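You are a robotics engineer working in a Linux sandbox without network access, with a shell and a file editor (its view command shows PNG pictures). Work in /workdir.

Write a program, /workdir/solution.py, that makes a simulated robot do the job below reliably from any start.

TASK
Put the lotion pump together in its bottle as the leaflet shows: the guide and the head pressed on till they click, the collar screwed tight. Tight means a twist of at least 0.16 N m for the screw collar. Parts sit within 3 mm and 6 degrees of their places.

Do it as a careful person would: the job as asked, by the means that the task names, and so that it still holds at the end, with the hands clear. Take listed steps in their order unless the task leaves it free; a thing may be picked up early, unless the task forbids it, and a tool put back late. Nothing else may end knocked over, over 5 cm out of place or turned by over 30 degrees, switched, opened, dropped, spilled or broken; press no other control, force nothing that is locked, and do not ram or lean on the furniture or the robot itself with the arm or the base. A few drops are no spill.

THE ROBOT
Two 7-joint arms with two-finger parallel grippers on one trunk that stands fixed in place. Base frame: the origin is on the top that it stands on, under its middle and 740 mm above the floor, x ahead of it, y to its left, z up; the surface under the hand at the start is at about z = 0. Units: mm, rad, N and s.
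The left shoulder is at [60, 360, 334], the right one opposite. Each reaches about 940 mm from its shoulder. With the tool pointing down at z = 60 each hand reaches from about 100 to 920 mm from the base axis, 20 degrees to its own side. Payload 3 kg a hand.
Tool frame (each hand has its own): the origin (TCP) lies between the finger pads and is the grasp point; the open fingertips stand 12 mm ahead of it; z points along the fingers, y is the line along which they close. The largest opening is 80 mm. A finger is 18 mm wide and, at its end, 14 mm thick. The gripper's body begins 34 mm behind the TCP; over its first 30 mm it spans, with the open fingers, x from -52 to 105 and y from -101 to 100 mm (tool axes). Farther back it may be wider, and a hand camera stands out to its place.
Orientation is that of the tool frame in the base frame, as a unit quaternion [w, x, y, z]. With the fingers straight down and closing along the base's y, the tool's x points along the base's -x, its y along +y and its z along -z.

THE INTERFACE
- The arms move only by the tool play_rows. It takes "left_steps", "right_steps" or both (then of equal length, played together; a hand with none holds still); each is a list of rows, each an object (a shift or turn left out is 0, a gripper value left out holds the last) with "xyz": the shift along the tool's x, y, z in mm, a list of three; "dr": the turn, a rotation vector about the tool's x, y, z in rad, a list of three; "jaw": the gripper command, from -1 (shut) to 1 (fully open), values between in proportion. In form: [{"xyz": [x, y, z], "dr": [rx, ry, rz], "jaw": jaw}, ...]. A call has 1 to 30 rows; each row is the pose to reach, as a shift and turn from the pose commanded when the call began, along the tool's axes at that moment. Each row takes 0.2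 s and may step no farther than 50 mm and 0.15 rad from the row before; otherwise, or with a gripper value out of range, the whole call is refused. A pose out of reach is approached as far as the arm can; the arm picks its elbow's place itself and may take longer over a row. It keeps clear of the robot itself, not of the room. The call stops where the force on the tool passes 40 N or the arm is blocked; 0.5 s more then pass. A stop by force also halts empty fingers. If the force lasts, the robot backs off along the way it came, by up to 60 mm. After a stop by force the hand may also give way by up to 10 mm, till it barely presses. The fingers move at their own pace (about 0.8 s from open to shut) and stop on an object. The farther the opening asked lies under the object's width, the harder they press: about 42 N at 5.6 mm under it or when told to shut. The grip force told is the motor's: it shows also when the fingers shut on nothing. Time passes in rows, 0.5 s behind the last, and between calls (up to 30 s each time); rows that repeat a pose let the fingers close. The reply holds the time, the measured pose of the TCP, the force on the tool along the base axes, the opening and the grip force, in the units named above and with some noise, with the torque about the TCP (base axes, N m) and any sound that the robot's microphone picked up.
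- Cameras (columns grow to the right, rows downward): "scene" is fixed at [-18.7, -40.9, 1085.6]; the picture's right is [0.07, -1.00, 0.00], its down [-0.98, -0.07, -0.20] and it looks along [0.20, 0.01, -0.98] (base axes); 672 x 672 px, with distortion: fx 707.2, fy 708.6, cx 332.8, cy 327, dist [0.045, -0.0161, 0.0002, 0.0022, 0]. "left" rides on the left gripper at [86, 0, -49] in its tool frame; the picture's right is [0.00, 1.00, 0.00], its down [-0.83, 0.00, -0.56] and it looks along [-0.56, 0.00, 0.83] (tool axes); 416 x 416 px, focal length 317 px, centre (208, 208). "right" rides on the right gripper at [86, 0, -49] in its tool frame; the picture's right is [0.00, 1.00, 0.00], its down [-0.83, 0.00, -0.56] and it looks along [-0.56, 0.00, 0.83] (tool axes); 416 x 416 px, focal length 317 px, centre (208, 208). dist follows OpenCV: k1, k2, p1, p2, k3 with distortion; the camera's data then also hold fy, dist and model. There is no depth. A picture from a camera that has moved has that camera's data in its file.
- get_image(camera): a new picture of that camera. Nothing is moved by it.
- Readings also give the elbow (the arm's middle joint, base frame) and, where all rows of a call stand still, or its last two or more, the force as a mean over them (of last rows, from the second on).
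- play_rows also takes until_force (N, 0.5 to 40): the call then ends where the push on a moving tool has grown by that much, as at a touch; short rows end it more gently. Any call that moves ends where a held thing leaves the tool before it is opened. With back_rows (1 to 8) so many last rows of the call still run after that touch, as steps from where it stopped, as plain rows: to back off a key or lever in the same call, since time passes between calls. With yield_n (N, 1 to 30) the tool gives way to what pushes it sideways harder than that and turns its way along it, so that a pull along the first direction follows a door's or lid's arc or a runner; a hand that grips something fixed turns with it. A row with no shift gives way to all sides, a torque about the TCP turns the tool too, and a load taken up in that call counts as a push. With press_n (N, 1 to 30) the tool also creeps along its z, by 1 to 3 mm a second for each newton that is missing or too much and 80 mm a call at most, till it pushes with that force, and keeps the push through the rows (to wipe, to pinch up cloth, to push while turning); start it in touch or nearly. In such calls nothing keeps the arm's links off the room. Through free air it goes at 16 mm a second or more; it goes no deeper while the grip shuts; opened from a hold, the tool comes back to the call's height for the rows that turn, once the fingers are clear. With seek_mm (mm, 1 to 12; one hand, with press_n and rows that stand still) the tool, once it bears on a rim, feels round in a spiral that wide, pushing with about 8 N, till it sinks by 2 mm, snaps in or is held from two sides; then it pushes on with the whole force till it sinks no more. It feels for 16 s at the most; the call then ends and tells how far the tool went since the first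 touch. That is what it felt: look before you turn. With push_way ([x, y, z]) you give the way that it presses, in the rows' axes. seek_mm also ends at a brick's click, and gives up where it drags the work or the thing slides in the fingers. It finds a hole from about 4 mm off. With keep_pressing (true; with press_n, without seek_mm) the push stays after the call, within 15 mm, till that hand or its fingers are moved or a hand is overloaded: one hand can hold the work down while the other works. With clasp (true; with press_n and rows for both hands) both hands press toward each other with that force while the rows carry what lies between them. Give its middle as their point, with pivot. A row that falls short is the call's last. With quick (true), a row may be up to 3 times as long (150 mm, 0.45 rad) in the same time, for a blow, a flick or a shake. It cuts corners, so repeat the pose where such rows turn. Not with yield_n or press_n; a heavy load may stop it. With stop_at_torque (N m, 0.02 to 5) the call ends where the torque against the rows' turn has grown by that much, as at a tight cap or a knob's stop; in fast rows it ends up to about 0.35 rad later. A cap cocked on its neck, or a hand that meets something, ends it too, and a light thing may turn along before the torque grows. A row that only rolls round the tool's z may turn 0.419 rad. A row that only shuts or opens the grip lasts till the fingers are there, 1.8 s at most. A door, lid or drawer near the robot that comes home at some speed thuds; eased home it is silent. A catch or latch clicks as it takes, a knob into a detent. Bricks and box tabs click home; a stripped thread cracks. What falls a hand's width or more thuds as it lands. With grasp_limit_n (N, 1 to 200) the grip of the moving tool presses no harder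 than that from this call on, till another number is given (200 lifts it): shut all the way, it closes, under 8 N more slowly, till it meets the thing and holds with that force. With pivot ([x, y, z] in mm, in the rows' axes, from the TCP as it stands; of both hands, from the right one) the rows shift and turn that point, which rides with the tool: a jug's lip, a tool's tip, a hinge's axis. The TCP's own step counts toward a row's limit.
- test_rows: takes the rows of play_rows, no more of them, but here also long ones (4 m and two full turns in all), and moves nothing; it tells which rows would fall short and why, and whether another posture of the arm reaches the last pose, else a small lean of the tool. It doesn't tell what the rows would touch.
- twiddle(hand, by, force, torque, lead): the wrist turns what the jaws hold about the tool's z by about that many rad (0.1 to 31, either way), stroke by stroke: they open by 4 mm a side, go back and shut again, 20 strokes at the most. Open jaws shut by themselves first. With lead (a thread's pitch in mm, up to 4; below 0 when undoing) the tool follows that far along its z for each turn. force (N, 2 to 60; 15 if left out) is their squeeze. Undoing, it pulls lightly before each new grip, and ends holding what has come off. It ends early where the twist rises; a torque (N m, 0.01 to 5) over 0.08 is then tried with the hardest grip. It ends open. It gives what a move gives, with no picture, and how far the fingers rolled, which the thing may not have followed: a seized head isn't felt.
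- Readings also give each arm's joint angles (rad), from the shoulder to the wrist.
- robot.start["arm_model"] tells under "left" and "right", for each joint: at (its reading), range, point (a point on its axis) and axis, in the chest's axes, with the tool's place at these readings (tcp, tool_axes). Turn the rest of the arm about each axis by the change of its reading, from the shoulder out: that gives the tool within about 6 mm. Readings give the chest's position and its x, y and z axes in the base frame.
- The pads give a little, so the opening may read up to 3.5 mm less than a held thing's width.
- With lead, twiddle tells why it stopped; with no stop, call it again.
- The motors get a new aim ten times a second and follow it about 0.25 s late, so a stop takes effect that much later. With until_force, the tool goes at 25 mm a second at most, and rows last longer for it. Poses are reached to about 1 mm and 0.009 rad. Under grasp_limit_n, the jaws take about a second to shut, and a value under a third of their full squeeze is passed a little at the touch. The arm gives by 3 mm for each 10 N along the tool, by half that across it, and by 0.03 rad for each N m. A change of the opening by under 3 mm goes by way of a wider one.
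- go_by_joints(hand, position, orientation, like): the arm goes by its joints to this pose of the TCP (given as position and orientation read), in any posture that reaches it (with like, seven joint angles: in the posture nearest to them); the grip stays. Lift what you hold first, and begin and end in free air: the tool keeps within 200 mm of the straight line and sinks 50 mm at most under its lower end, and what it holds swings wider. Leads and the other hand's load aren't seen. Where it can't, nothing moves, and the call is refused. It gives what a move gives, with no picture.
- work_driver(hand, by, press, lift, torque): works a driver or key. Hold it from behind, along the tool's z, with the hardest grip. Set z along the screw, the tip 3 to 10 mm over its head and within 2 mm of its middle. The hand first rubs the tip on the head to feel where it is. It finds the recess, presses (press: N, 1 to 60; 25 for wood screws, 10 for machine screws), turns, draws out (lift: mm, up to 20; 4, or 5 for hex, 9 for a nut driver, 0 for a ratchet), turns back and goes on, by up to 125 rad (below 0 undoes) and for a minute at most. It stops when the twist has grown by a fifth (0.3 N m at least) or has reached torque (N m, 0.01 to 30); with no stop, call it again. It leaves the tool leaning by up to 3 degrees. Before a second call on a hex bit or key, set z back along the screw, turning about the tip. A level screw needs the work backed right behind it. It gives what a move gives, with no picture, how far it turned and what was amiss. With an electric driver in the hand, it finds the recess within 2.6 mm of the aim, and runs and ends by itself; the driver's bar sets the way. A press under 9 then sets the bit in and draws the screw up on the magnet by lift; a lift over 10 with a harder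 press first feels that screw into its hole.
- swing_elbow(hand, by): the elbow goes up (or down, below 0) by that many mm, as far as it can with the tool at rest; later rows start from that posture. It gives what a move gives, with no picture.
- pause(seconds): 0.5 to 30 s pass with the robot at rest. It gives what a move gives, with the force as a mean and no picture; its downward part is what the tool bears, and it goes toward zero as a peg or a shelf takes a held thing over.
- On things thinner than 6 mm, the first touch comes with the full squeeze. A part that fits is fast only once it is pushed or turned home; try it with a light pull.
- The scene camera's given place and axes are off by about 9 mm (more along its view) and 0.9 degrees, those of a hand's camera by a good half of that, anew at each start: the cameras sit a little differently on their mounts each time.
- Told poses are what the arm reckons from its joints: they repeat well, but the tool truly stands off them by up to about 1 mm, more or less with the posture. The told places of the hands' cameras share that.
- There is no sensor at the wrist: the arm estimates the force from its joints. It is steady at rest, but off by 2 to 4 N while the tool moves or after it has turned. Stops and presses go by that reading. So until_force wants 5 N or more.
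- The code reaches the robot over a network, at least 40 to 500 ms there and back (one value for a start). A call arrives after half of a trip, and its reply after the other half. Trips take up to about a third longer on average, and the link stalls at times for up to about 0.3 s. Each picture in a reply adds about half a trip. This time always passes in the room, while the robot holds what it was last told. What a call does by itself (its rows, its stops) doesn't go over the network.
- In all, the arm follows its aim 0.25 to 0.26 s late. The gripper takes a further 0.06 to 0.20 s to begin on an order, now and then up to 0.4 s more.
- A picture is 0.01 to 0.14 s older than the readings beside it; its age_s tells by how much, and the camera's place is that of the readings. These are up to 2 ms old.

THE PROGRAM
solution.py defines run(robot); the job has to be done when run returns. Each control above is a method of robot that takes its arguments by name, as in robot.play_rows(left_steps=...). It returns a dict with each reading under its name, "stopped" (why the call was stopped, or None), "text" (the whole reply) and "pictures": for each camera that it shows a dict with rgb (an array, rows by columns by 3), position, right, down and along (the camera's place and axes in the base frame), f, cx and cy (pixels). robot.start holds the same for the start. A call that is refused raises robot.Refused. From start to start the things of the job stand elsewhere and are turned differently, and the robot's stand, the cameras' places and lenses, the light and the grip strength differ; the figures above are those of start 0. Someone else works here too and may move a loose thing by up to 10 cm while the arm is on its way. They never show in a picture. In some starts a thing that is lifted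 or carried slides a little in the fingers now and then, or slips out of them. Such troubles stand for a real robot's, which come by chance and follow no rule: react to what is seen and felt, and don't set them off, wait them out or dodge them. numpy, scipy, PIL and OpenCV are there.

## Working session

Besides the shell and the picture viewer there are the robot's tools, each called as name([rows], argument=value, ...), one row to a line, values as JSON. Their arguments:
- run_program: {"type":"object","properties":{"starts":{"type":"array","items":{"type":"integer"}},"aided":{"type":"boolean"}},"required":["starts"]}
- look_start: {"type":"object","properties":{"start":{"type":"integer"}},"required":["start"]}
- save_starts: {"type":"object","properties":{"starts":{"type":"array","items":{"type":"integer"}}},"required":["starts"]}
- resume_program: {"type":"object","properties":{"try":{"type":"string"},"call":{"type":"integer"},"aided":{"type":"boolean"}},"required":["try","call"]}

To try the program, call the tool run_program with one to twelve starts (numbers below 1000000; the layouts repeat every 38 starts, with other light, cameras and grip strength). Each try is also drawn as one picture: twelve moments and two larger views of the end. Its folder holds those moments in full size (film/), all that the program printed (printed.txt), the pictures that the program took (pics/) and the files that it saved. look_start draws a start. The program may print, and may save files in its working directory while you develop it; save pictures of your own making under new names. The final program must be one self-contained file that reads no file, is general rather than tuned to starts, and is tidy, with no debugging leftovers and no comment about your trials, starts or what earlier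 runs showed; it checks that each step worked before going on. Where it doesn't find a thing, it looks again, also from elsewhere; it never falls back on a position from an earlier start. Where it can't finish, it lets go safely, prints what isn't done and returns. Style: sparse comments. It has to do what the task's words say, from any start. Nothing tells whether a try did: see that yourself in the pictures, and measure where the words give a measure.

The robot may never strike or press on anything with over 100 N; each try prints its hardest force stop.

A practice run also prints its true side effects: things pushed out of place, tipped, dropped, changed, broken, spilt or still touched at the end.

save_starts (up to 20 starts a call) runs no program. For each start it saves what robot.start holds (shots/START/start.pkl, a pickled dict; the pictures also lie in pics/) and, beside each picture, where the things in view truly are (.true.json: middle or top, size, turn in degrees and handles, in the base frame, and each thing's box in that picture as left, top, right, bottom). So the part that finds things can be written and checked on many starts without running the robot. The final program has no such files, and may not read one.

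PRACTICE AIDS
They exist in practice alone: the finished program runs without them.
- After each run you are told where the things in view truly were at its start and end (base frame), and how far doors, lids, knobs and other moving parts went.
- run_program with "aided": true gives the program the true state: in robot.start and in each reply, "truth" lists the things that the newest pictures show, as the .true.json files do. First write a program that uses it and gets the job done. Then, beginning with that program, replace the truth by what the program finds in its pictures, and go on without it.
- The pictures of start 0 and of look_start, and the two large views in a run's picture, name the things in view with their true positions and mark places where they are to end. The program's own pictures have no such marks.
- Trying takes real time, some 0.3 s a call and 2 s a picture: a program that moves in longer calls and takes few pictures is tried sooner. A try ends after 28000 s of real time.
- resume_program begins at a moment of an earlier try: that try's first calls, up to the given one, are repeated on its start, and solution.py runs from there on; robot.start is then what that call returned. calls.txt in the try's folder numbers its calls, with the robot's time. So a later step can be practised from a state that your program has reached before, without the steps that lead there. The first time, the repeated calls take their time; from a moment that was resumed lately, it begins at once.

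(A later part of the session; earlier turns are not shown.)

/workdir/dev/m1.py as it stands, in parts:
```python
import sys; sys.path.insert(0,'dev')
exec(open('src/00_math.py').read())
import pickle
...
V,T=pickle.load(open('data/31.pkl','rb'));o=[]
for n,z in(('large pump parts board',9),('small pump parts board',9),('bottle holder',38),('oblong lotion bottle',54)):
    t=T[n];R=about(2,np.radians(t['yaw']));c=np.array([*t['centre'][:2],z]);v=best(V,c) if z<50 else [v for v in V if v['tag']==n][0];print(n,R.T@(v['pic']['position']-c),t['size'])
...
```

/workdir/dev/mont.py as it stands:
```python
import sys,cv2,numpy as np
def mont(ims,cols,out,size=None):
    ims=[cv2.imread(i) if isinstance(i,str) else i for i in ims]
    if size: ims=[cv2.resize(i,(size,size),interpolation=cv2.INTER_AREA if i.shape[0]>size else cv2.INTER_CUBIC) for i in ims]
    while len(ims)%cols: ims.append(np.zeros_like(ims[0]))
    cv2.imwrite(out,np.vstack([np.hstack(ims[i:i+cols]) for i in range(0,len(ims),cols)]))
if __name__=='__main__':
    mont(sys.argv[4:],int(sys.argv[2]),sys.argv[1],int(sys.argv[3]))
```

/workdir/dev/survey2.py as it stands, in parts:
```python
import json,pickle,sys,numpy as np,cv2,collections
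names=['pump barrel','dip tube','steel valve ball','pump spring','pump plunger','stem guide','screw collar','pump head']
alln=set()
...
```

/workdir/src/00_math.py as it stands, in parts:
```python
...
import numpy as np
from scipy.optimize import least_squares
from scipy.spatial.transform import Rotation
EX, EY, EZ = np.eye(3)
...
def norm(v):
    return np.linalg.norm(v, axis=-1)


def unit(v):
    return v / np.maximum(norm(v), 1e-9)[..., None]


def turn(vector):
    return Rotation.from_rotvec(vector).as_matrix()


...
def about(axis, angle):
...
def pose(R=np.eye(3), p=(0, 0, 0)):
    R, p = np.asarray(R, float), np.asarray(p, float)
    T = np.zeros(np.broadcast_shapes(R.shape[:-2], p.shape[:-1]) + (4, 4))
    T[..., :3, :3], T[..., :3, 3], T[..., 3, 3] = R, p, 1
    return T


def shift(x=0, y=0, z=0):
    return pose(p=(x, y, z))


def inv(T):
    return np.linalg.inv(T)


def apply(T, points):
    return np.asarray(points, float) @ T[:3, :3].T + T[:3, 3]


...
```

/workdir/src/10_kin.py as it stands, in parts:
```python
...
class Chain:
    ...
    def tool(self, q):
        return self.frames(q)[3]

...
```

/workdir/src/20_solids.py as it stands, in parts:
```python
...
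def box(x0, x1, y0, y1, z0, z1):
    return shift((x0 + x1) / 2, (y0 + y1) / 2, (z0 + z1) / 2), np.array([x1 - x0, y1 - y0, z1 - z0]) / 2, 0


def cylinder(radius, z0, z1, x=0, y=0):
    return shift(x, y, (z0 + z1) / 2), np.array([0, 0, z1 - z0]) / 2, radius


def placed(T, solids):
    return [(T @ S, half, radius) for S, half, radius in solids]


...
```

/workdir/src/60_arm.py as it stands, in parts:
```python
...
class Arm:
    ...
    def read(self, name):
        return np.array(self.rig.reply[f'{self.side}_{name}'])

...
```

View /workdir/view/a.jpg

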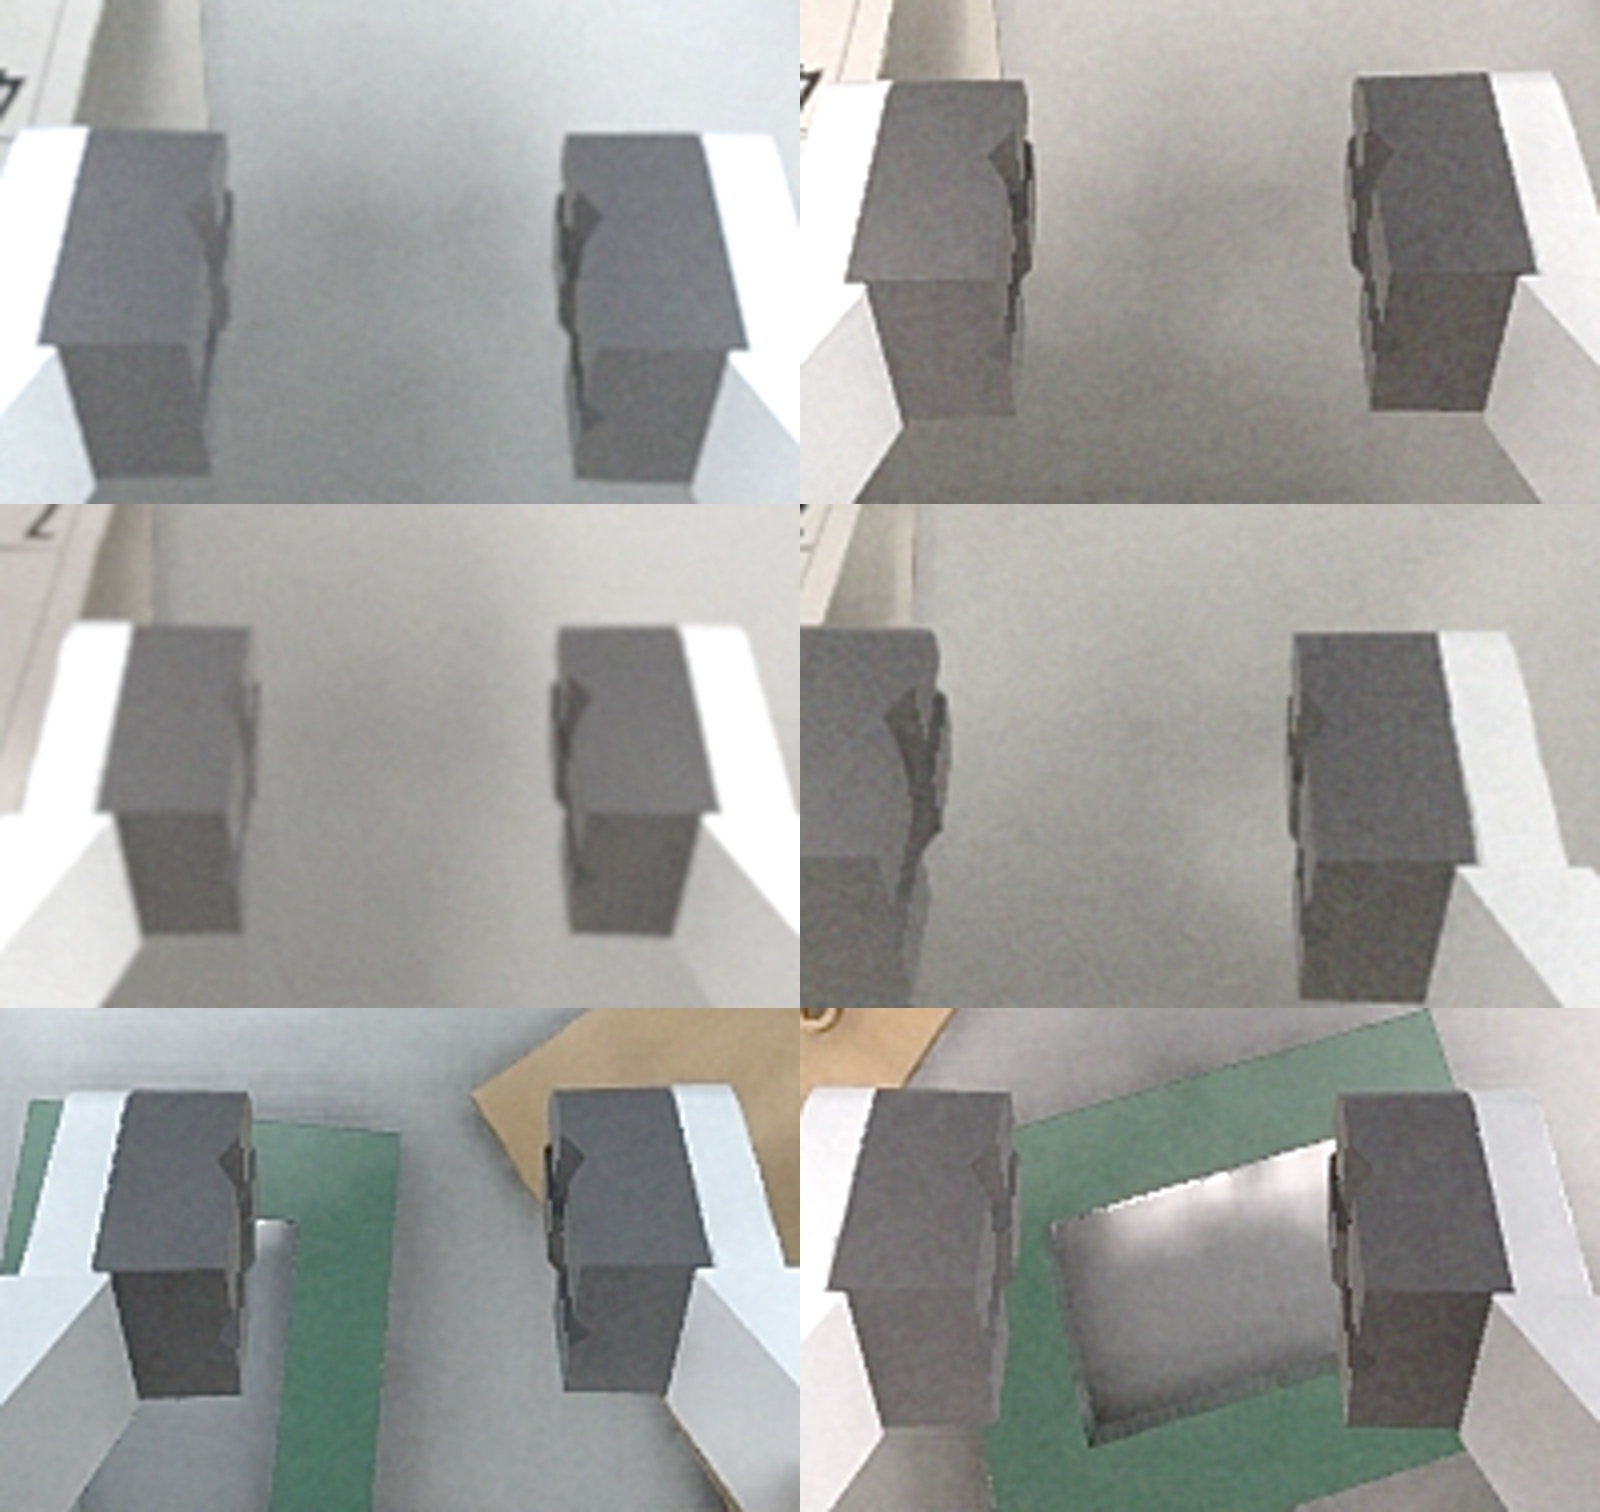

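```bash
cd /workdir && cat >> src/20_solids.py <<'E'

def first_hit(solids, origins, rays, swell=0):
    """For each ray, the multiple of it at which it enters a solid; infinite where it enters none."""
    nearest = np.full(np.broadcast_shapes(np.shape(origins), np.shape(rays))[:-1], np.inf)
    for T, half, radius in solids:
        o = np.moveaxis((origins - T[:3, 3]) @ T[:3, :3], -1, 0)
        d = np.moveaxis(rays @ T[:3, :3], -1, 0) + 1e-9
        spans = [(-o[k] / d[k], (half[k] + swell) / np.abs(d[k])) for k in ((2,) if radius else (0, 1, 2))]
        if radius:
            flat = d[0] ** 2 + d[1] ** 2
            inside = flat * (radius + swell) ** 2 - (o[0] * d[1] - o[1] * d[0]) ** 2
            spans.append((-(o[0] * d[0] + o[1] * d[1]) / flat, np.sign(inside) * np.sqrt(np.abs(inside)) / flat))
        enter = np.maximum.reduce([middle - reach for middle, reach in spans]).clip(0)
        leave = np.minimum.reduce([middle + reach for middle, reach in spans])
        nearest = np.where((enter < leave) & (enter < nearest), enter, nearest)
    return nearest

E
cat > src/30_shapes.py <<'E'

# An outline is a list of short pieces: centre, direction times length, signed radius, side that it must face.

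def ring(radius, height, x=0, y=0, weight=1):
    angle = np.linspace(0, 2 * np.pi, int(8 + radius), endpoint=False)
    pieces = np.zeros((len(angle), 10))
    pieces[:, :3] = about(2, angle)[:, :, 0] * radius + [x, y, height]
    pieces[:, 3:6] = about(2, angle)[:, :, 1] * radius * angle[1] * weight
    return pieces


def rod(p, q, radius=0, facing=(0, 0, 0), weight=1):
    step = np.subtract(q, p)
    count = int(1 + 0.9 * norm(step) ** 0.55)
    return np.array([[*(p + step * (k + 0.5) / count), *(step * weight / count), r, *facing]
                     for k in range(count) for r in {radius, -radius}])


def wall(radius, low, high, x=0, y=0, weight=1):
    return rod((x, y, low), (x, y, high), radius, weight=weight)


def loop(corners, weight=1):
    return np.vstack([rod(p, q, weight=weight) for p, q in zip(corners, corners[1:] + corners[:1])])


def frame(x, y, height, weight=1):
    return loop([(-x, -y, height), (x, -y, height), (x, y, height), (-x, y, height)], weight)


def rounded_box(half, height, radius):
    pieces = []
    for a, b, c in ((EX, EY, EZ), (EY, EZ, EX), (EZ, EX, EY)):
        for side in (b + c, b - c, c - b, -b - c):
            ends = [(side + way) * np.subtract(half, radius) + height * EZ for way in (a, -a)]
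            pieces.append(rod(*ends, radius, unit(side)))
    return np.vstack(pieces)


class Shape:
    """A thing's solids, visible outline, coloured spots and resting tilts; its origin is the middle of its foot."""

    def __init__(self, solids, outline, spots, tilts=(0,), period=0):
        self.solids, self.pieces, self.period = solids, np.vstack(outline), period
        self.spots = {tone: np.array(points, float)[:, :3] for tone, points in spots.items()}
        self.rests = about(0, np.radians(tilts))
        self.hull = np.vstack([apply(T, np.vstack([ring(radius, z)[:, :3] for z in (-half[2], half[2])]) if radius
                                     else half * list(itertools.product((-1, 1), repeat=3))) for T, half, radius in solids])
        self.height = self.hull[:, 2].max()
        self.middle = self.height / 2 * EZ
        self.size = norm(self.hull - self.middle).max()

    def outline(self, eyes):
        """Points and directions of the outline as seen from each eye; hidden pieces get no length."""
        centre, along, radius, facing = np.split(self.pieces, [3, 6, 7], axis=1)
        across = np.cross(unit(along), eyes[:, None] - centre)
        near = np.minimum(np.abs(radius) / (norm(across)[..., None] + 1e-9), 1)
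        out = np.sign(radius) * np.sqrt(1 - near ** 2) * unit(across) + near * np.cross(unit(across), unit(along))
        points = centre + np.abs(radius) * out
        shown = (near[..., 0] < 1) & ((out * facing).sum(-1) >= 0.7 * norm(facing))
        shown &= np.isinf(first_hit(self.solids, points, eyes[:, None] - points, -0.1)) | (norm(facing) > 0)
        used = shown.any(0)
        return points[:, used], (along * shown[..., None])[:, used]


def axis_spots(*heights):
    return np.outer(heights, EZ)


def board(x, y, pegs):
    return Shape([box(-x, x, -y, y, 0, 9)] + [cylinder(r, 9, top, u, v) for u, v, r, _, top in pegs],
                 [frame(x, y, 9), frame(x, y, 0, 0.5)] + [ring(r, top, u, v) for u, v, *radii, top in pegs for r in radii if r],
                 {'wood': [(u * x, v * y, 9) for u in (-0.9, -0.3, 0.3, 0.9) for v in (-0.9, -0.3, 0.3, 0.9)]},
                 period=2 * np.pi)


SLANT = pose(about(1, -1.08))
SHAPES = {
    'holder': Shape(
        [box(-75, 75, -55, 55, 0, 10), box(-75, -48, -55, 55, 0, 38), box(48, 75, -55, 55, 0, 38),
         box(-75, 75, -55, -27.5, 0, 38), box(-75, 75, 27.5, 55, 0, 38)],
        [frame(75, 55, 38), frame(48, 27.5, 38), frame(75, 55, 10), frame(48, 27.5, 10)],
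        {'green': np.vstack([frame(68, 48, 36)[::3], frame(55, 34, 36)[::3]])}, period=np.pi),
    'large board': board(95, 110, [(-58, -22, 18.5, 14, 39), (10, -23, 8.5, 5, 39)]),
    'small board': board(85, 100, [(-44, 50, 14.5, 11, 22), (-49, -62, 7, 4, 18), (7, -62, 6, 0, 22)]),
    'leaflet': Shape(
        placed(SLANT, [box(0, 300, -210, 210, -4, 0)]),
        [loop([apply(SLANT, (v, u, 0)) for v, u in ((0, -210), (0, 210), (300, 210), (300, -210))])],
        {'edgy': apply(SLANT, [(v, u, 0) for v in (30, 60, 90) for u in range(-190, 191, 38)]),
         'green': apply(SLANT, [(20, u, 0) for u in range(-190, -55, 13)])}, period=2 * np.pi),
    'bottle': Shape(
        [box(-47.5, 47.5, -27, 27, 0, 112), cylinder(17.5, 112, 134)],
        [rounded_box((47.5, 27, 56), 56, 6), ring(17.5, 134), ring(13.75, 134), wall(17.5, 113, 133)]
        + [loop([(-34.5, y, 75), (34.5, y, 75), (34.5, y, 85), (-34.5, y, 85)]) for y in (-27, 27)],
        {'green': [(x, 27, 80) for x in (-28, -10, 10, 28)]}, (0, 90), np.pi),
    'barrel': Shape(
        [cylinder(9.3, 0, 8), cylinder(13, 8, 86), cylinder(17.5, 70, 73)],
        [ring(9.3, 0, weight=0.5), ring(13, 8, weight=0.5), wall(13, 8, 70), ring(17.5, 70), ring(17.5, 73), wall(13, 73, 86),
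         ring(13, 86), ring(10.7, 86)],
        {'edgy': axis_spots(8, 40, 70, 84)}, (0, 86, 180)),
    'tube': Shape(
        [cylinder(4.5, 0, 64), cylinder(10, 64, 76)],
        [ring(4.5, 0), wall(4.5, 0, 64), ring(10, 64), wall(10, 64, 76), ring(10, 76), ring(7, 76)],
        {'blue': ring(7, 71)[::4]}, (0, 85, 180)),
    'ball': Shape(
        [cylinder(4.2, 1.9, 10.1), cylinder(0.1, 0, 12)],
        [rod(6 * EZ - way, 6 * EZ + way, 6) for way in Rotation.random(16, 1).apply(0.75 * EZ)],
        {'glinting': axis_spots(7)}),
    'spring': Shape(
        [cylinder(9.25, 0, 40)],
        [ring(9.25, height, weight=0.5) for height in np.linspace(1, 40, 13)],
        {'glinting': axis_spots(6, 20, 34)}, (0, 90)),
    'plunger': Shape(
        [cylinder(10, 0, 12), cylinder(6, 12, 62)],
        [ring(10, 0), wall(10, 0, 12), ring(10, 12), ring(6, 12), wall(6, 12, 62), ring(6, 62)],
        {'orange': ring(8, 8)[::4]}, (0, 95, 180)),
    'guide': Shape(
        [cylinder(10.2, 0, 8), cylinder(13, 8, 18)],
        [ring(7, 0), ring(10.2, 1, weight=0.5), wall(10.2, 1, 8), ring(13, 8), wall(13, 8, 18), ring(13, 18), ring(6.4, 18)],
        {'edgy': ring(9, 14)[::4]}, (0, 66, 90, 180)),
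    'collar': Shape(
        [cylinder(21.2, 0, 20.5), cylinder(20, 20.5, 22)],
        [ring(18.5, 0, weight=0.5), ring(21.2, 0), wall(21.2, 0, 20.5), ring(21.2, 20.5), ring(13.7, 22)],
        {'dark': ring(16, 12)[::3]}, (0, 90, 180)),
    'head': Shape(
        [cylinder(13, 0, 16), cylinder(16, 16, 22), cylinder(6, 22, 24), box(0, 57, -3, 3, 15, 21)],
        [ring(6.3, 0), ring(13, 0), wall(13, 0, 12), ring(16, 16), wall(16, 16, 22), ring(16, 22), rod((17, 0, 18), (52, 0, 18), 4.4)],
        {'dark': [(-8, 0, 14), (0, 8, 14), (0, -8, 14), (25, 0, 18), (38, 0, 18), (50, 0, 17)]}, (0, 180), 2 * np.pi),
}

E
cat > src/40_view.py <<'E'

# Seeing

CAMERA = pose(np.transpose([[0, 1, 0], [-0.827, 0, -0.5622], [-0.5622, 0, 0.827]]), (85.9, 0, -48.7))


def blurred(image, sigma):
    return cv2.GaussianBlur(image, (0, 0), sigma)


def ramp(values, low, high):
    return np.clip((values - low) / (high - low), 0, 1)


def finger_solids(opening):
    one = [box(-9.5, 9.5, -0.5, 15, -6.5, 12.5), box(-11, 11, 8, 24, -14, -4), box(-12, 12, 14, 34, -40, -12)]
    return [solid for side in (0, np.pi) for solid in placed(pose(about(2, side)) @ shift(y=opening / 2), one)]


class View:
    """One picture from a hand camera, as maps of edge direction and of colour."""

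    def __init__(self, arm, picture, opening):
        self.arm, self.opening, self.rgb = arm, opening, np.asarray(picture['rgb'])
        axes = Rotation.from_matrix(np.transpose([picture[key] for key in ('right', 'down', 'along')]))
        self.tool = pose(axes.as_matrix(), picture['position']) @ inv(CAMERA)
        self.focus, self.centre = picture['f'], complex(picture['cx'] - 0.5, picture['cy'] - 0.5)
        mixed = blurred(self.rgb.astype(np.float32), 0.6) @ np.float32([[1, 0.9, 0.5], [1, -0.9, 0.5], [1, 0, -1]])
        slope = cv2.Scharr(mixed, -1, 1, 0) + 1j * cv2.Scharr(mixed, -1, 0, 1)
        energy = (np.abs(slope) ** 2).sum(-1)
        self.maps = {0: (slope ** 2).sum(-1) / (3 * blurred(energy, 2) + 4 * np.median(energy) + 1)}
        self.depth = self.plain = None

    @property
    def T(self):
        return self.tool @ self.arm.mount

    def edges(self, blur):
        """Edge strength, about 1 on a clear edge, with twice the angle of its normal as the phase."""
        if blur not in self.maps:
            sharp = self.maps[0]
            self.maps[blur] = (blurred(sharp.real, blur) + 1j * blurred(sharp.imag, blur)) * float(np.hypot(1, blur / 0.8))
        return self.maps[blur]

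    def tone(self, name):
        if name not in self.maps:
            logs = np.log(blurred(self.rgb.astype(np.float32), 0.8) + 8)
            red, yellow, light = logs[..., 0] - logs[..., 1], logs[..., 1] - logs[..., 2], logs.mean(-1)
            grey = np.hypot(red, yellow) < max(0.25, np.quantile(np.hypot(red, yellow), 0.05))
            red, yellow = red - np.median(red[grey]), yellow - np.median(yellow[grey])
            around = cv2.medianBlur((light * 45).astype(np.uint8), 71) / np.float32(45)
            fine = np.minimum(*(blurred(cv2.morphologyEx(light, kind, np.ones((7, 7))), 2)
                                for kind in (cv2.MORPH_TOPHAT, cv2.MORPH_BLACKHAT)))
            edgy = blurred(cv2.dilate(ramp(np.abs(self.edges(1)), 0.25, 0.6), np.ones((7, 7))), 2)
            tones = {'green': ramp(-red, 0.12, 0.25) * ramp(yellow, -0.06, 0.02),
                     'blue': ramp(-red, 0.1, 0.25) * ramp(-yellow, 0.1, 0.25),
                     'orange': ramp(red, 0.36, 0.55) * ramp(yellow, 0.1, 0.3),
                     'wood': ramp(red, 0.08, 0.18) * ramp(yellow, 0.15, 0.3),
                     'dark': ramp(around - light, 0.25, 0.6) * ramp(np.hypot(red, yellow), 0.3, 0.15),
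                     'glinting': ramp(fine, 0.04, 0.14), 'edgy': edgy}
            self.maps.update({key: value.astype(np.float16) for key, value in tones.items()})
        return self.maps[name]

E
cat > dev/lab.py <<'E'
import sys,pickle,glob,time
sys.path.insert(0,'/workdir/dev')
from mont import mont
for f in sorted(glob.glob('/workdir/src/*.py')): exec(compile(open(f).read(),f,'exec'))
np.set_printoptions(precision=2,suppress=True,linewidth=200)
TRUE={'holder':'bottle holder','bottle':'oblong lotion bottle','barrel':'pump barrel','tube':'dip tube','ball':'steel valve ball','spring':'pump spring','plunger':'pump plunger','guide':'stem guide','collar':'screw collar','head':'pump head','leaflet':'lotion pump leaflet','small board':'small pump parts board','large board':'large pump parts board'}
SETS=[0,1,2,3,4,5,6,7,8,9,10,11,13,14,15,16,20,23,26,27,30,31,33,36,100,103]
class FakeArm:
    def __init__(s,side): s.side=side; s.mount=CAMERA.copy()
def load(s,cal=True):
    raw,truth=pickle.load(open(f'/workdir/data/{s}.pkl','rb'))
    arms={h:FakeArm(h) for h in('left','right')}
    if cal:
        try:
            for h,m in pickle.load(open(f'/workdir/data/mount{s}.pkl','rb')).items(): arms[h].mount=m
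        except FileNotFoundError: pass
    views=[]
    for x in raw:
        v=View(arms[x['side']],x['pic'],x['opening']); v.tag=x['tag']; v.truth={t['name']:t for t in x['truth'] or []}; v.q=x['q']; views.append(v)
    first={}
    for v in views[::-1]: first.update(v.truth)
    return arms,views,first
def true_pose(n,t):
    c=np.array(t['centre']); y=np.radians(t['yaw']); z=t['foot_top_z'][0]
    if n=='leaflet': return pose(about(2,y+np.pi/2),[c[0],c[1],0])@shift(-96.5)
    T=pose(about(2,y),[c[0],c[1],z])
    return T@shift(-20.5) if n=='head' else T
E
cat > dev/t2.py <<'E'
exec(open('/workdir/dev/lab.py').read())
arms,views,truth=load(6)
ims=[]
for v in (views[11],views[4],[v for v in views if v.tag=='oblong lotion bottle'][0],[v for v in load(14)[1] if v.tag=='stem guide'][0]):
    g=lambda m:cv2.cvtColor((255*np.clip(m.astype(np.float32),0,1)).astype(np.uint8),cv2.COLOR_GRAY2BGR)
    c=lambda *n:(255*np.dstack([v.tone(k) for k in n]).astype(np.float32)).astype(np.uint8)
    ims+=[v.rgb[...,::-1],g(np.abs(v.edges(0))),np.maximum(c('blue','green','orange'),g(v.tone('wood'))//4),np.maximum(c('dark','glinting','glinting'),g(v.tone('edgy'))//3)]
mont(ims,4,'view/a.jpg')
E
python3 dev/t2.py
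```

```text
(no output)
```

View /workdir/view/a.jpg

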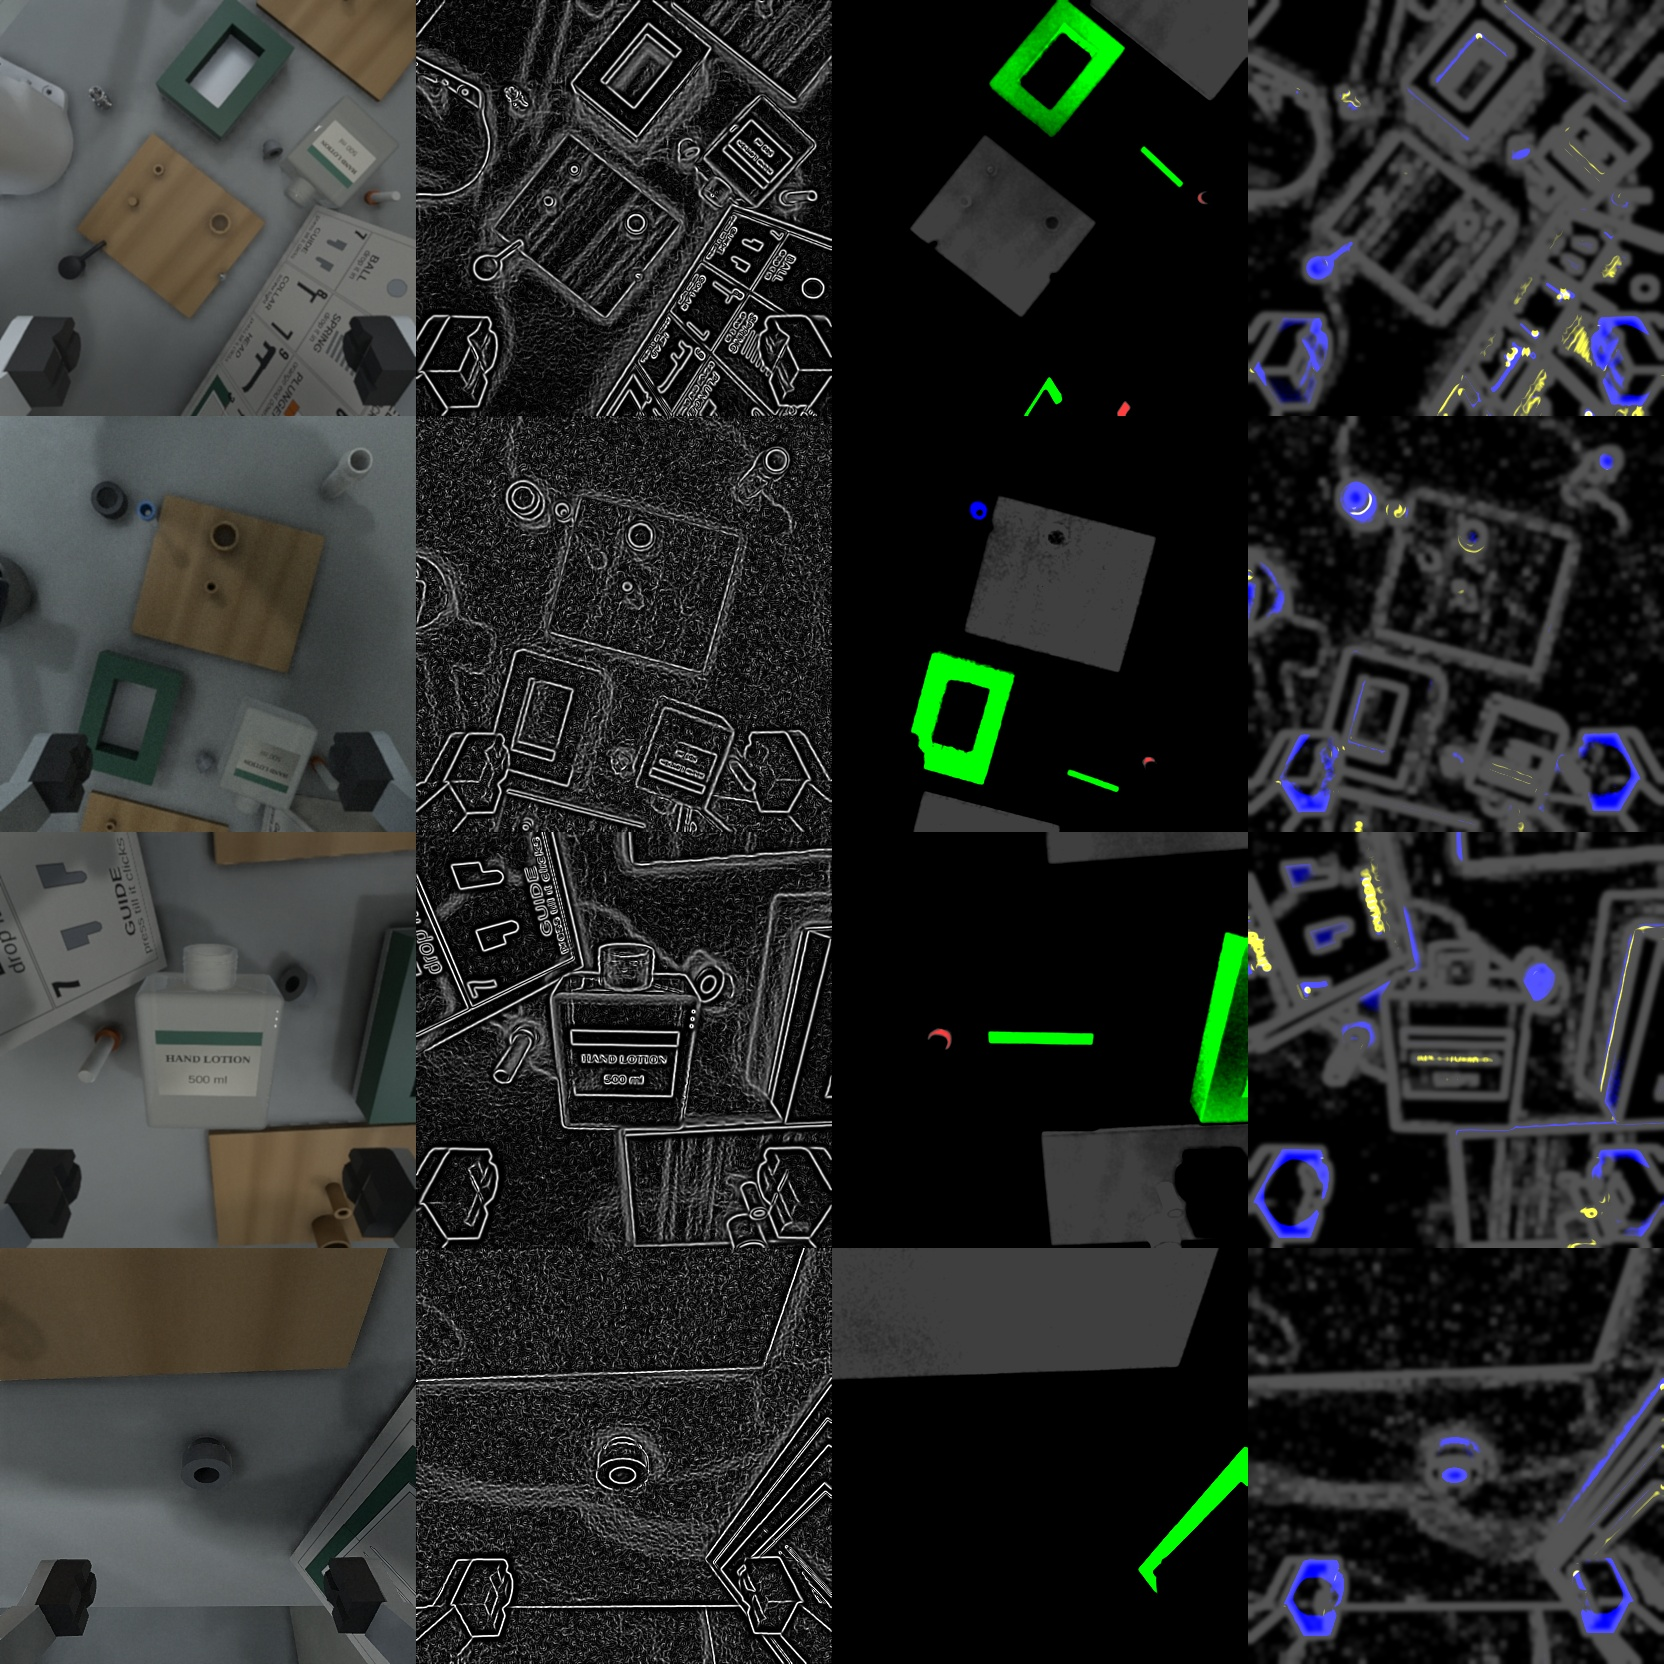

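```bash
cd /workdir && python3 - <<'E'
s=open('src/40_view.py').read()
s=s.replace("""        mixed = blurred(self.rgb.astype(np.float32), 0.6) @ np.float32([[1, 0.9, 0.5], [1, -0.9, 0.5], [1, 0, -1]])
""","""        mixed = self.rgb @ np.float32([[1, 0.9, 0.5], [1, -0.9, 0.5], [1, 0, -1]])
        mixed = blurred(mixed, 0.75) - blurred(mixed, 3.5)
""").replace("4 * np.median(energy) + 1","8 * np.median(energy) + 2000")
s=s.replace("""            fine = np.minimum(*(blurred(cv2.morphologyEx(light, kind, np.ones((7, 7))), 2)
                                for kind in (cv2.MORPH_TOPHAT, cv2.MORPH_BLACKHAT)))
            edgy = blurred(cv2.dilate(ramp(np.abs(self.edges(1)), 0.25, 0.6), np.ones((7, 7))), 2)
""","""            fine = blurred(ramp(cv2.morphologyEx(logs[..., 2], cv2.MORPH_TOPHAT, np.ones((7, 7))), 0.1, 0.5), 2)
            clear = self.edges(0) * ramp(np.abs(self.edges(1)), 0.2, 0.45)
            edgy = blurred(np.abs(clear), 4)
            curved = edgy - np.hypot(blurred(clear.real, 4), blurred(clear.imag, 4))
""").replace("'glinting': ramp(fine, 0.04, 0.14), 'edgy': edgy","'glinting': ramp(fine, 0.02, 0.3), 'edgy': ramp(edgy + 2 * curved, 0.03, 0.3)")
open('src/40_view.py','w').write(s)
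E
sed -i 's/g(v.tone(.edgy.))\/\/3/g(v.tone("edgy"))\/\/2/' dev/t2.py; python3 dev/t2.py
```

```text
(no output)
```

View /workdir/view/a.jpg

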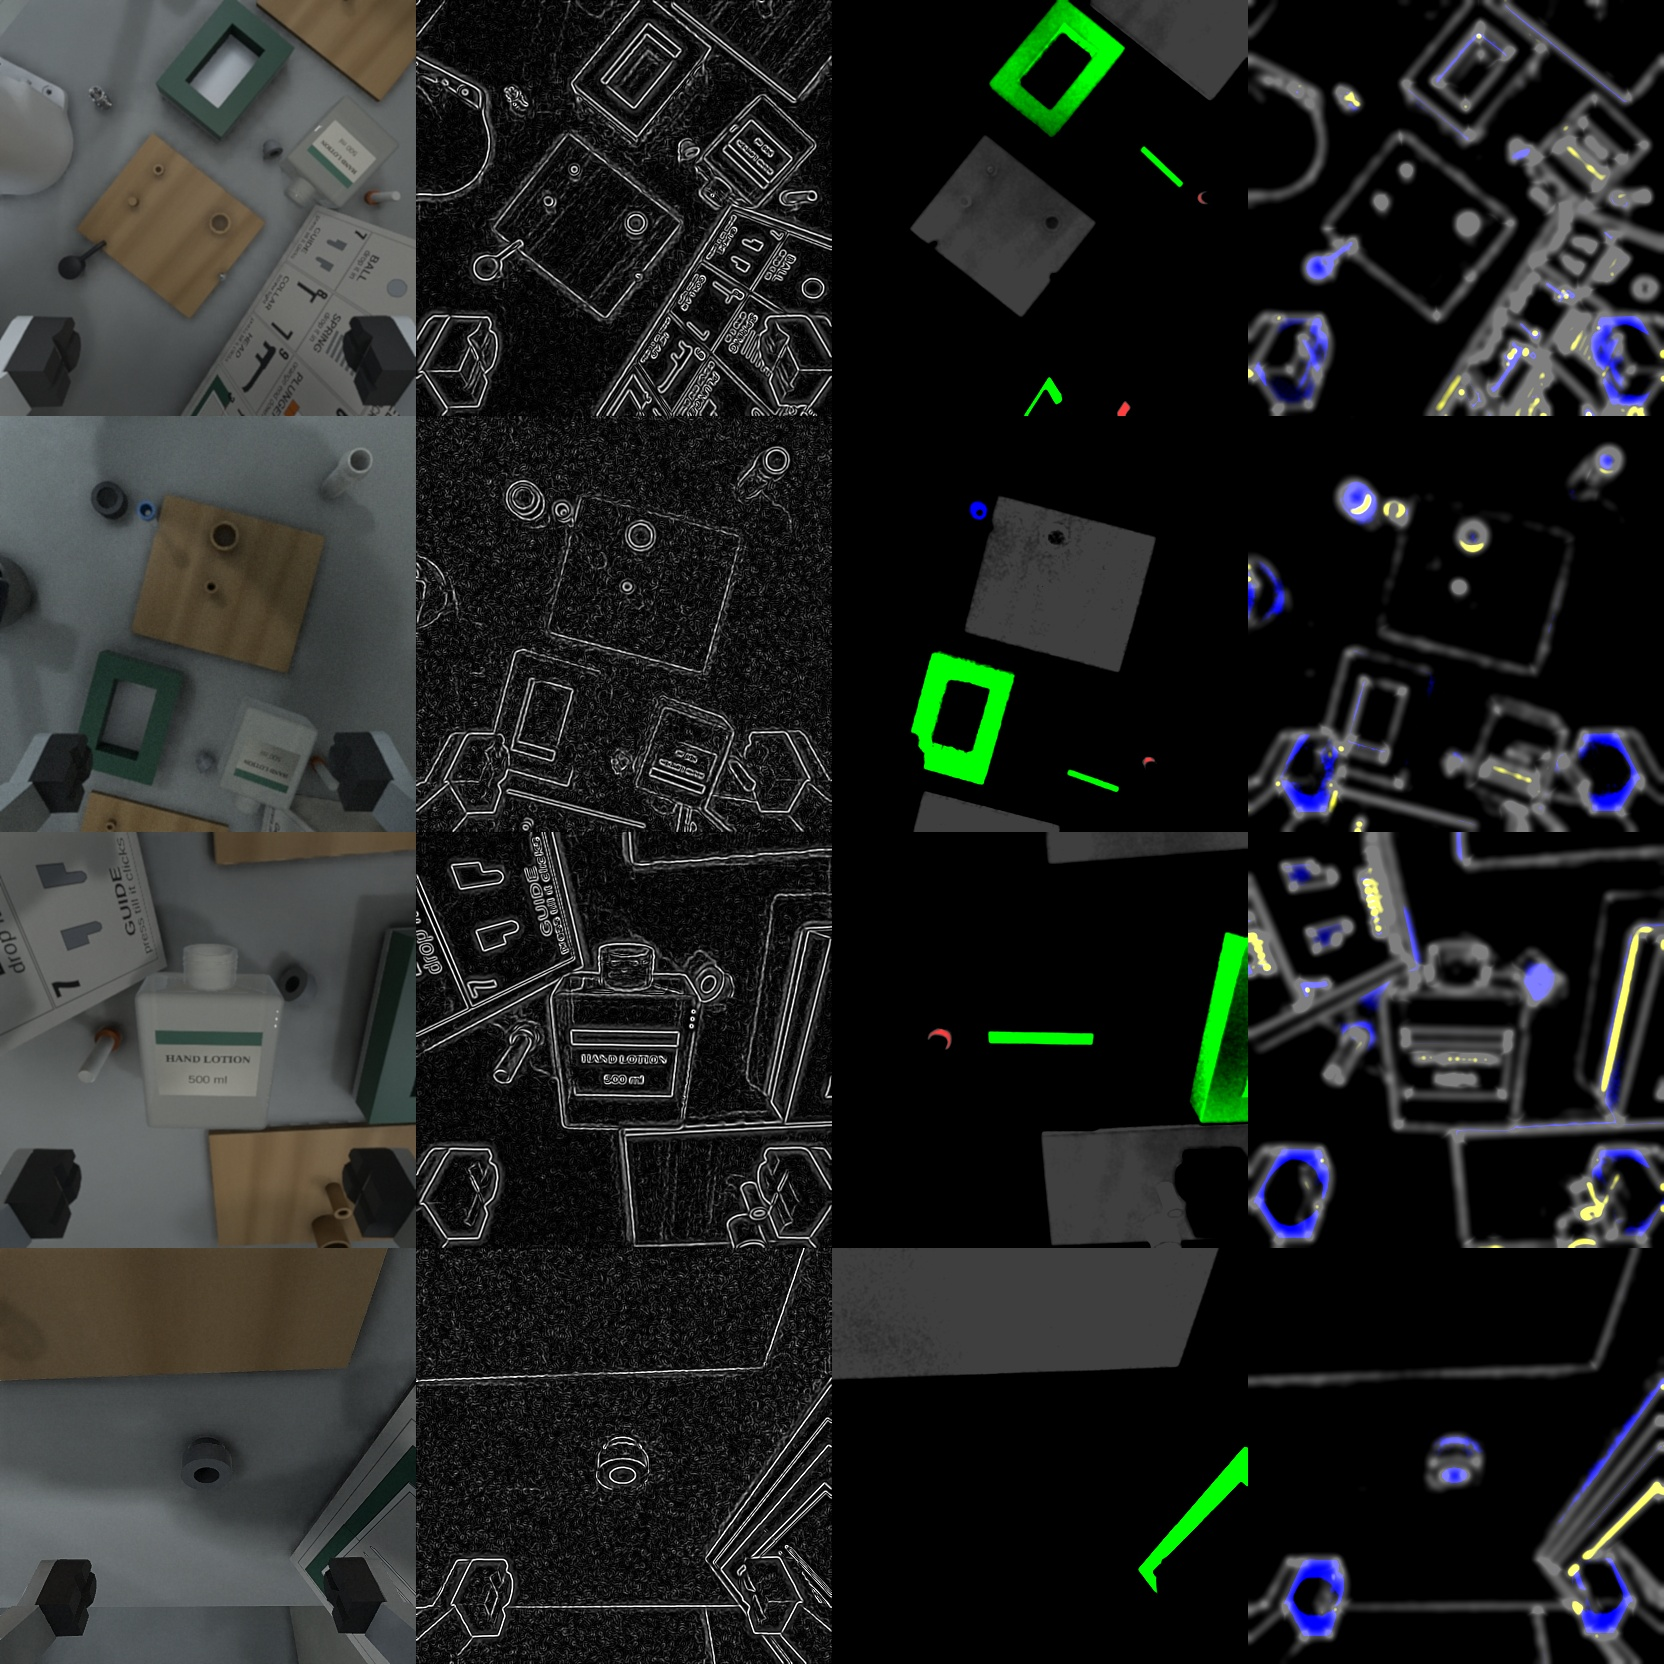

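```bash
cd /workdir && python3 - <<'E'
s=open('src/40_view.py').read()
s=s.replace("""        energy = (np.abs(slope) ** 2).sum(-1)
        self.maps = {0: (slope ** 2).sum(-1) / (3 * blurred(energy, 2) + 8 * np.median(energy) + 2000)}
        self.depth = self.plain = None
""","""        slope /= np.median(np.abs(slope[::3, ::3]), (0, 1)) + 12
        energy = (np.abs(slope) ** 2).sum(-1)
        self.maps = {0: (slope ** 2).sum(-1) / (3 * blurred(energy, 2) + 7)}
        self.shade([])
""")
s=s.replace("""class View:
""","""def finger_shape(opening):
    edges = [np.add(ends, (0, opening / 2, 0)) * (1, side, 1) for ends in PAD_EDGES for side in (1, -1)]
    return Shape([cylinder(1, 0, 1)], [rod(*ends, count=8) for ends in edges], {})


def nudged(T, x, centre):
    \"\"\"The poses T shifted by x[:3] and turned by x[3:] about their own point `centre`.\"\"\"
    R = turn(np.reshape(x, (-1, 6))[:, 3:]).reshape(np.shape(x)[:-1] + (3, 3)) @ T[..., :3, :3]
    return pose(R, T[..., :3, 3] + (T[..., :3, :3] - R) @ centre + x[..., :3])


class View:
""")
s=s.replace("""

def blurred(""","""
PAD_EDGES = [((9, 1.5, 12), (9, 9, 12)), ((9, 9.7, 11), (9, 9.7, -5)), ((8, 8.5, -6), (-8, 8.5, -6)), ((-9, 1.5, -6), (-9, 7.5, -6)),
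             ((9, 2, -6), (9, 8, -6))]


def blurred(""")
s+='''    def pixel(self, points):
        return self.centre + self.focus * (points[..., 0] + 1j * points[..., 1]) / np.maximum(points[..., 2], 1)

    def at(self, image, pixels):
        scale = image.shape[0] / self.rgb.shape[0]
        rows, columns = (((v + 0.5) * scale).clip(0, n - 1).astype(int) for v, n in zip((pixels.imag, pixels.real), image.shape))
        return image[rows, columns]

    def rays(self):
        rows, columns = np.mgrid[1.5:self.rgb.shape[0]:4, 1.5:self.rgb.shape[1]:4]
        return np.dstack([columns - self.centre.real, rows - self.centre.imag, 0 * rows + self.focus]) / self.focus @ self.T[:3, :3].T

    def shade(self, solids):
        """Notes how far the camera sees before its fingers or these solids are in the way."""
        self.depth = first_hit(solids + placed(self.tool, finger_solids(self.opening)), self.T[:3, 3], self.rays(), 0.5)
        self.depth[[0, -1]] = self.depth[:, [0, -1]] = -np.inf

    def sees(self, points, pixels):
        return (points[..., 2] > 20) & (points[..., 2] < self.at(self.depth, pixels) + 5)

    def trace(self, shape, local):
        """The outline for poses in the camera's frame: its points, pixels, normals and visible lengths."""
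        turned, origin = np.swapaxes(local[:, :3, :3], 1, 2).astype(np.float32), local[:, None, :3, 3].astype(np.float32)
        eyes = -(turned * origin).sum(-1)
        _, first, group = np.unique(np.round(unit(eyes - shape.middle) * 9) @ [1, 32, 1024], True, True)
        points, along = (v.astype(np.float32)[group] for v in shape.outline(eyes[first]))
        there = points @ turned + origin
        pixels = self.pixel(there)
        step = 10 * (self.pixel(there + 0.1 * along @ turned) - pixels)
        length = np.abs(step)
        return points, pixels, 1j * step / (length + 1e-6), length * self.sees(there, pixels)

    def shows(self, shape, poses):
        middle = apply(inv(self.T), poses[..., :3, 3] + poses[..., :3, :3] @ shape.middle)
        return (middle[..., 2] > 30) & (np.abs(middle[..., :2]).max(-1) < middle[..., 2] * self.centre.real / self.focus + shape.size)


def match(shape, poses, views, blur):
    """For each pose, how many pixels of its outline lie on edges and how many are in view."""
    found, total = np.zeros((2, len(poses)))
    for view in views:
        near = view.shows(shape, poses)
        if near.any():
            _, pixels, normals, lengths = view.trace(shape, inv(view.T) @ poses[near])
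            found[near] += (lengths * (view.at(view.edges(blur), pixels) * normals.conj() ** 2).real.clip(-0.3, 0.8)).sum(-1)
            total[near] += lengths.sum(-1)
    return found / 0.8, total


def climb(merit, starts, centre, spread, blurs=(3, 3, 2, 2, 1, 1, 1), tries=60):
    """Random search round each start with shrinking steps, dropping the poorer starts; the best come first."""
    chance = np.random.default_rng(0)
    for k, blur in enumerate(blurs):
        steps = chance.normal(size=(len(starts), tries, 6)) * spread * 0.65 ** k
        steps[:, 0] = 0
        trials = nudged(starts[:, None], steps, centre)
        merits = merit(trials.reshape(-1, 4, 4), blur).reshape(len(starts), -1)
        order = np.argsort(-merits.max(1))[:max(4, int(0.75 * len(starts)))]
        starts, best = trials[order, merits.argmax(1)[order]], merits.max(1)[order]
    return starts, best


def settle(sights, spread, reaches=(2.5, 2, 1.5, 1, 1)):
    """Least squares for the x that lays the outlines sights(x) on the edges; x is expected within the spread."""
    free = np.diag(spread)[np.nonzero(spread)]
    x = np.zeros(len(free))
    offsets = np.linspace(-5, 5, 31)
    for reach in reaches:
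        aims = []
        for view, shape, local, trust in sights(x @ free):
            points, pixels, normals, lengths = (v[0] for v in view.trace(shape, local[None]))
            line = pixels[:, None] + offsets * normals[:, None]
            edge = map_coordinates(view.edges(0), [line.imag, line.real], order=1)
            edge = np.maximum((edge * normals[:, None].conj() ** 2).real, 1e-3) ** 2
            near = edge * np.exp(-0.5 * (offsets / reach) ** 2)
            edge *= np.abs(offsets - offsets[near.argmax(1), None]) < 1.5
            aims.append((view, points, (line * edge).sum(1) / edge.sum(1), normals.conj() * np.sqrt(trust * lengths * near.max(1))))

        def misses(x):
            return np.concatenate([((view.pixel(apply(sight[2], points)) - aim) * weight).real
                                   for (view, points, aim, weight), sight in zip(aims, sights(x @ free))] + [x])

        here = misses(x)
        slopes = np.transpose([misses(x + step) - here for step in 1e-3 * np.eye(len(x))]) * 1e3
        x -= np.linalg.lstsq(slopes, here)[0]
    return x @ free

'''
open('src/40_view.py','w').write(s)
s=open('src/00_math.py').read().replace("from scipy.optimize import least_squares","from scipy.ndimage import map_coordinates, maximum_filter")
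open('src/00_math.py','w').write(s)
s=open('src/30_shapes.py').read().replace("weight=1):\n    step = np.subtract(q, p)\n    count = int(","weight=1, count=0):\n    step = np.subtract(q, p)\n    count = count or int(")
open('src/30_shapes.py','w').write(s)
E
cat >> dev/lab.py <<'E'
def draw(v,items,crop=None,size=416,gain=True):
    """items: (shape, world pose); crop: (centre3d, radius mm)"""
    im=v.rgb[...,::-1].astype(np.float32)
    c=v.centre; k=size/416
    if crop is not None:
        p=apply(inv(v.T),crop[0]); c=v.pixel(p); k=size/(2*crop[1]*v.focus/max(p[2],20))
    M=np.array([[k,0,size/2-k*c.real],[0,k,size/2-k*c.imag]])
    im=cv2.warpAffine(im,M,(size,size),flags=cv2.INTER_CUBIC)
    im=(255*(im/max(np.quantile(im,0.99),30)).clip(0,1)**0.7).astype(np.uint8).copy()
    for i,(sh,T) in enumerate(items):
        _,px,n,l=(a[0] for a in v.trace(sh,(inv(v.T)@T)[None]))
        for p,nn,ll in zip(px,n,l):
            if ll>0:
                q=(p-c)*k+size/2*(1+1j); d=nn*1j*min(ll*k*0.25,4)
                cv2.line(im,(int((q-d).real*16),int((q-d).imag*16)),(int((q+d).real*16),int((q+d).imag*16)),[(0,0,255),(255,0,255),(0,255,255)][i%3],1,cv2.LINE_AA,4)
    return im
def label(im,t):
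    cv2.putText(im,str(t),(3,14),0,0.45,(0,255,0),1,cv2.LINE_AA); return im
E
cat > dev/t3.py <<'E'
exec(open('/workdir/dev/lab.py').read())
ims=[]
for s in (103,14,6):
    arms,views,truth=load(s,False)
    for a in arms.values():
        V=[v for v in views if v.arm is a and v.tag in('survey','fingers')][-4:]
        for v in V: v.depth=np.where(v.depth>0,np.inf,v.depth)
        def merit(mounts,blur):
            return sum(match(finger_shape(v.opening),v.T@inv(mounts),[v],blur)[0] for v in V)
        t=time.time()
        m,b=climb(merit,np.array([CAMERA]*6),np.zeros(3),[6,6,6,0,0,0],(4,4,3,2,2,1,1,1),150)
        a.mount=m[0]; print(s,a.side,m[0,:3,3]-CAMERA[:3,3],b,time.time()-t)
        v=[v for v in V if 20<v.opening<30][0]
        ims.append(draw(v,[(finger_shape(v.opening),v.tool)],(v.tool[:3,3],32),560))
mont(ims,3,'view/a.jpg')
E
python3 dev/t3.py
```

```text
Traceback (most recent call last):
  File "/workdir/dev/t3.py", line 4, in <module>
    arms,views,truth=load(s,False)
                     ~~~~^^^^^^^^^
  File "<string>", line 19, in load
KeyError: 'truth'
```

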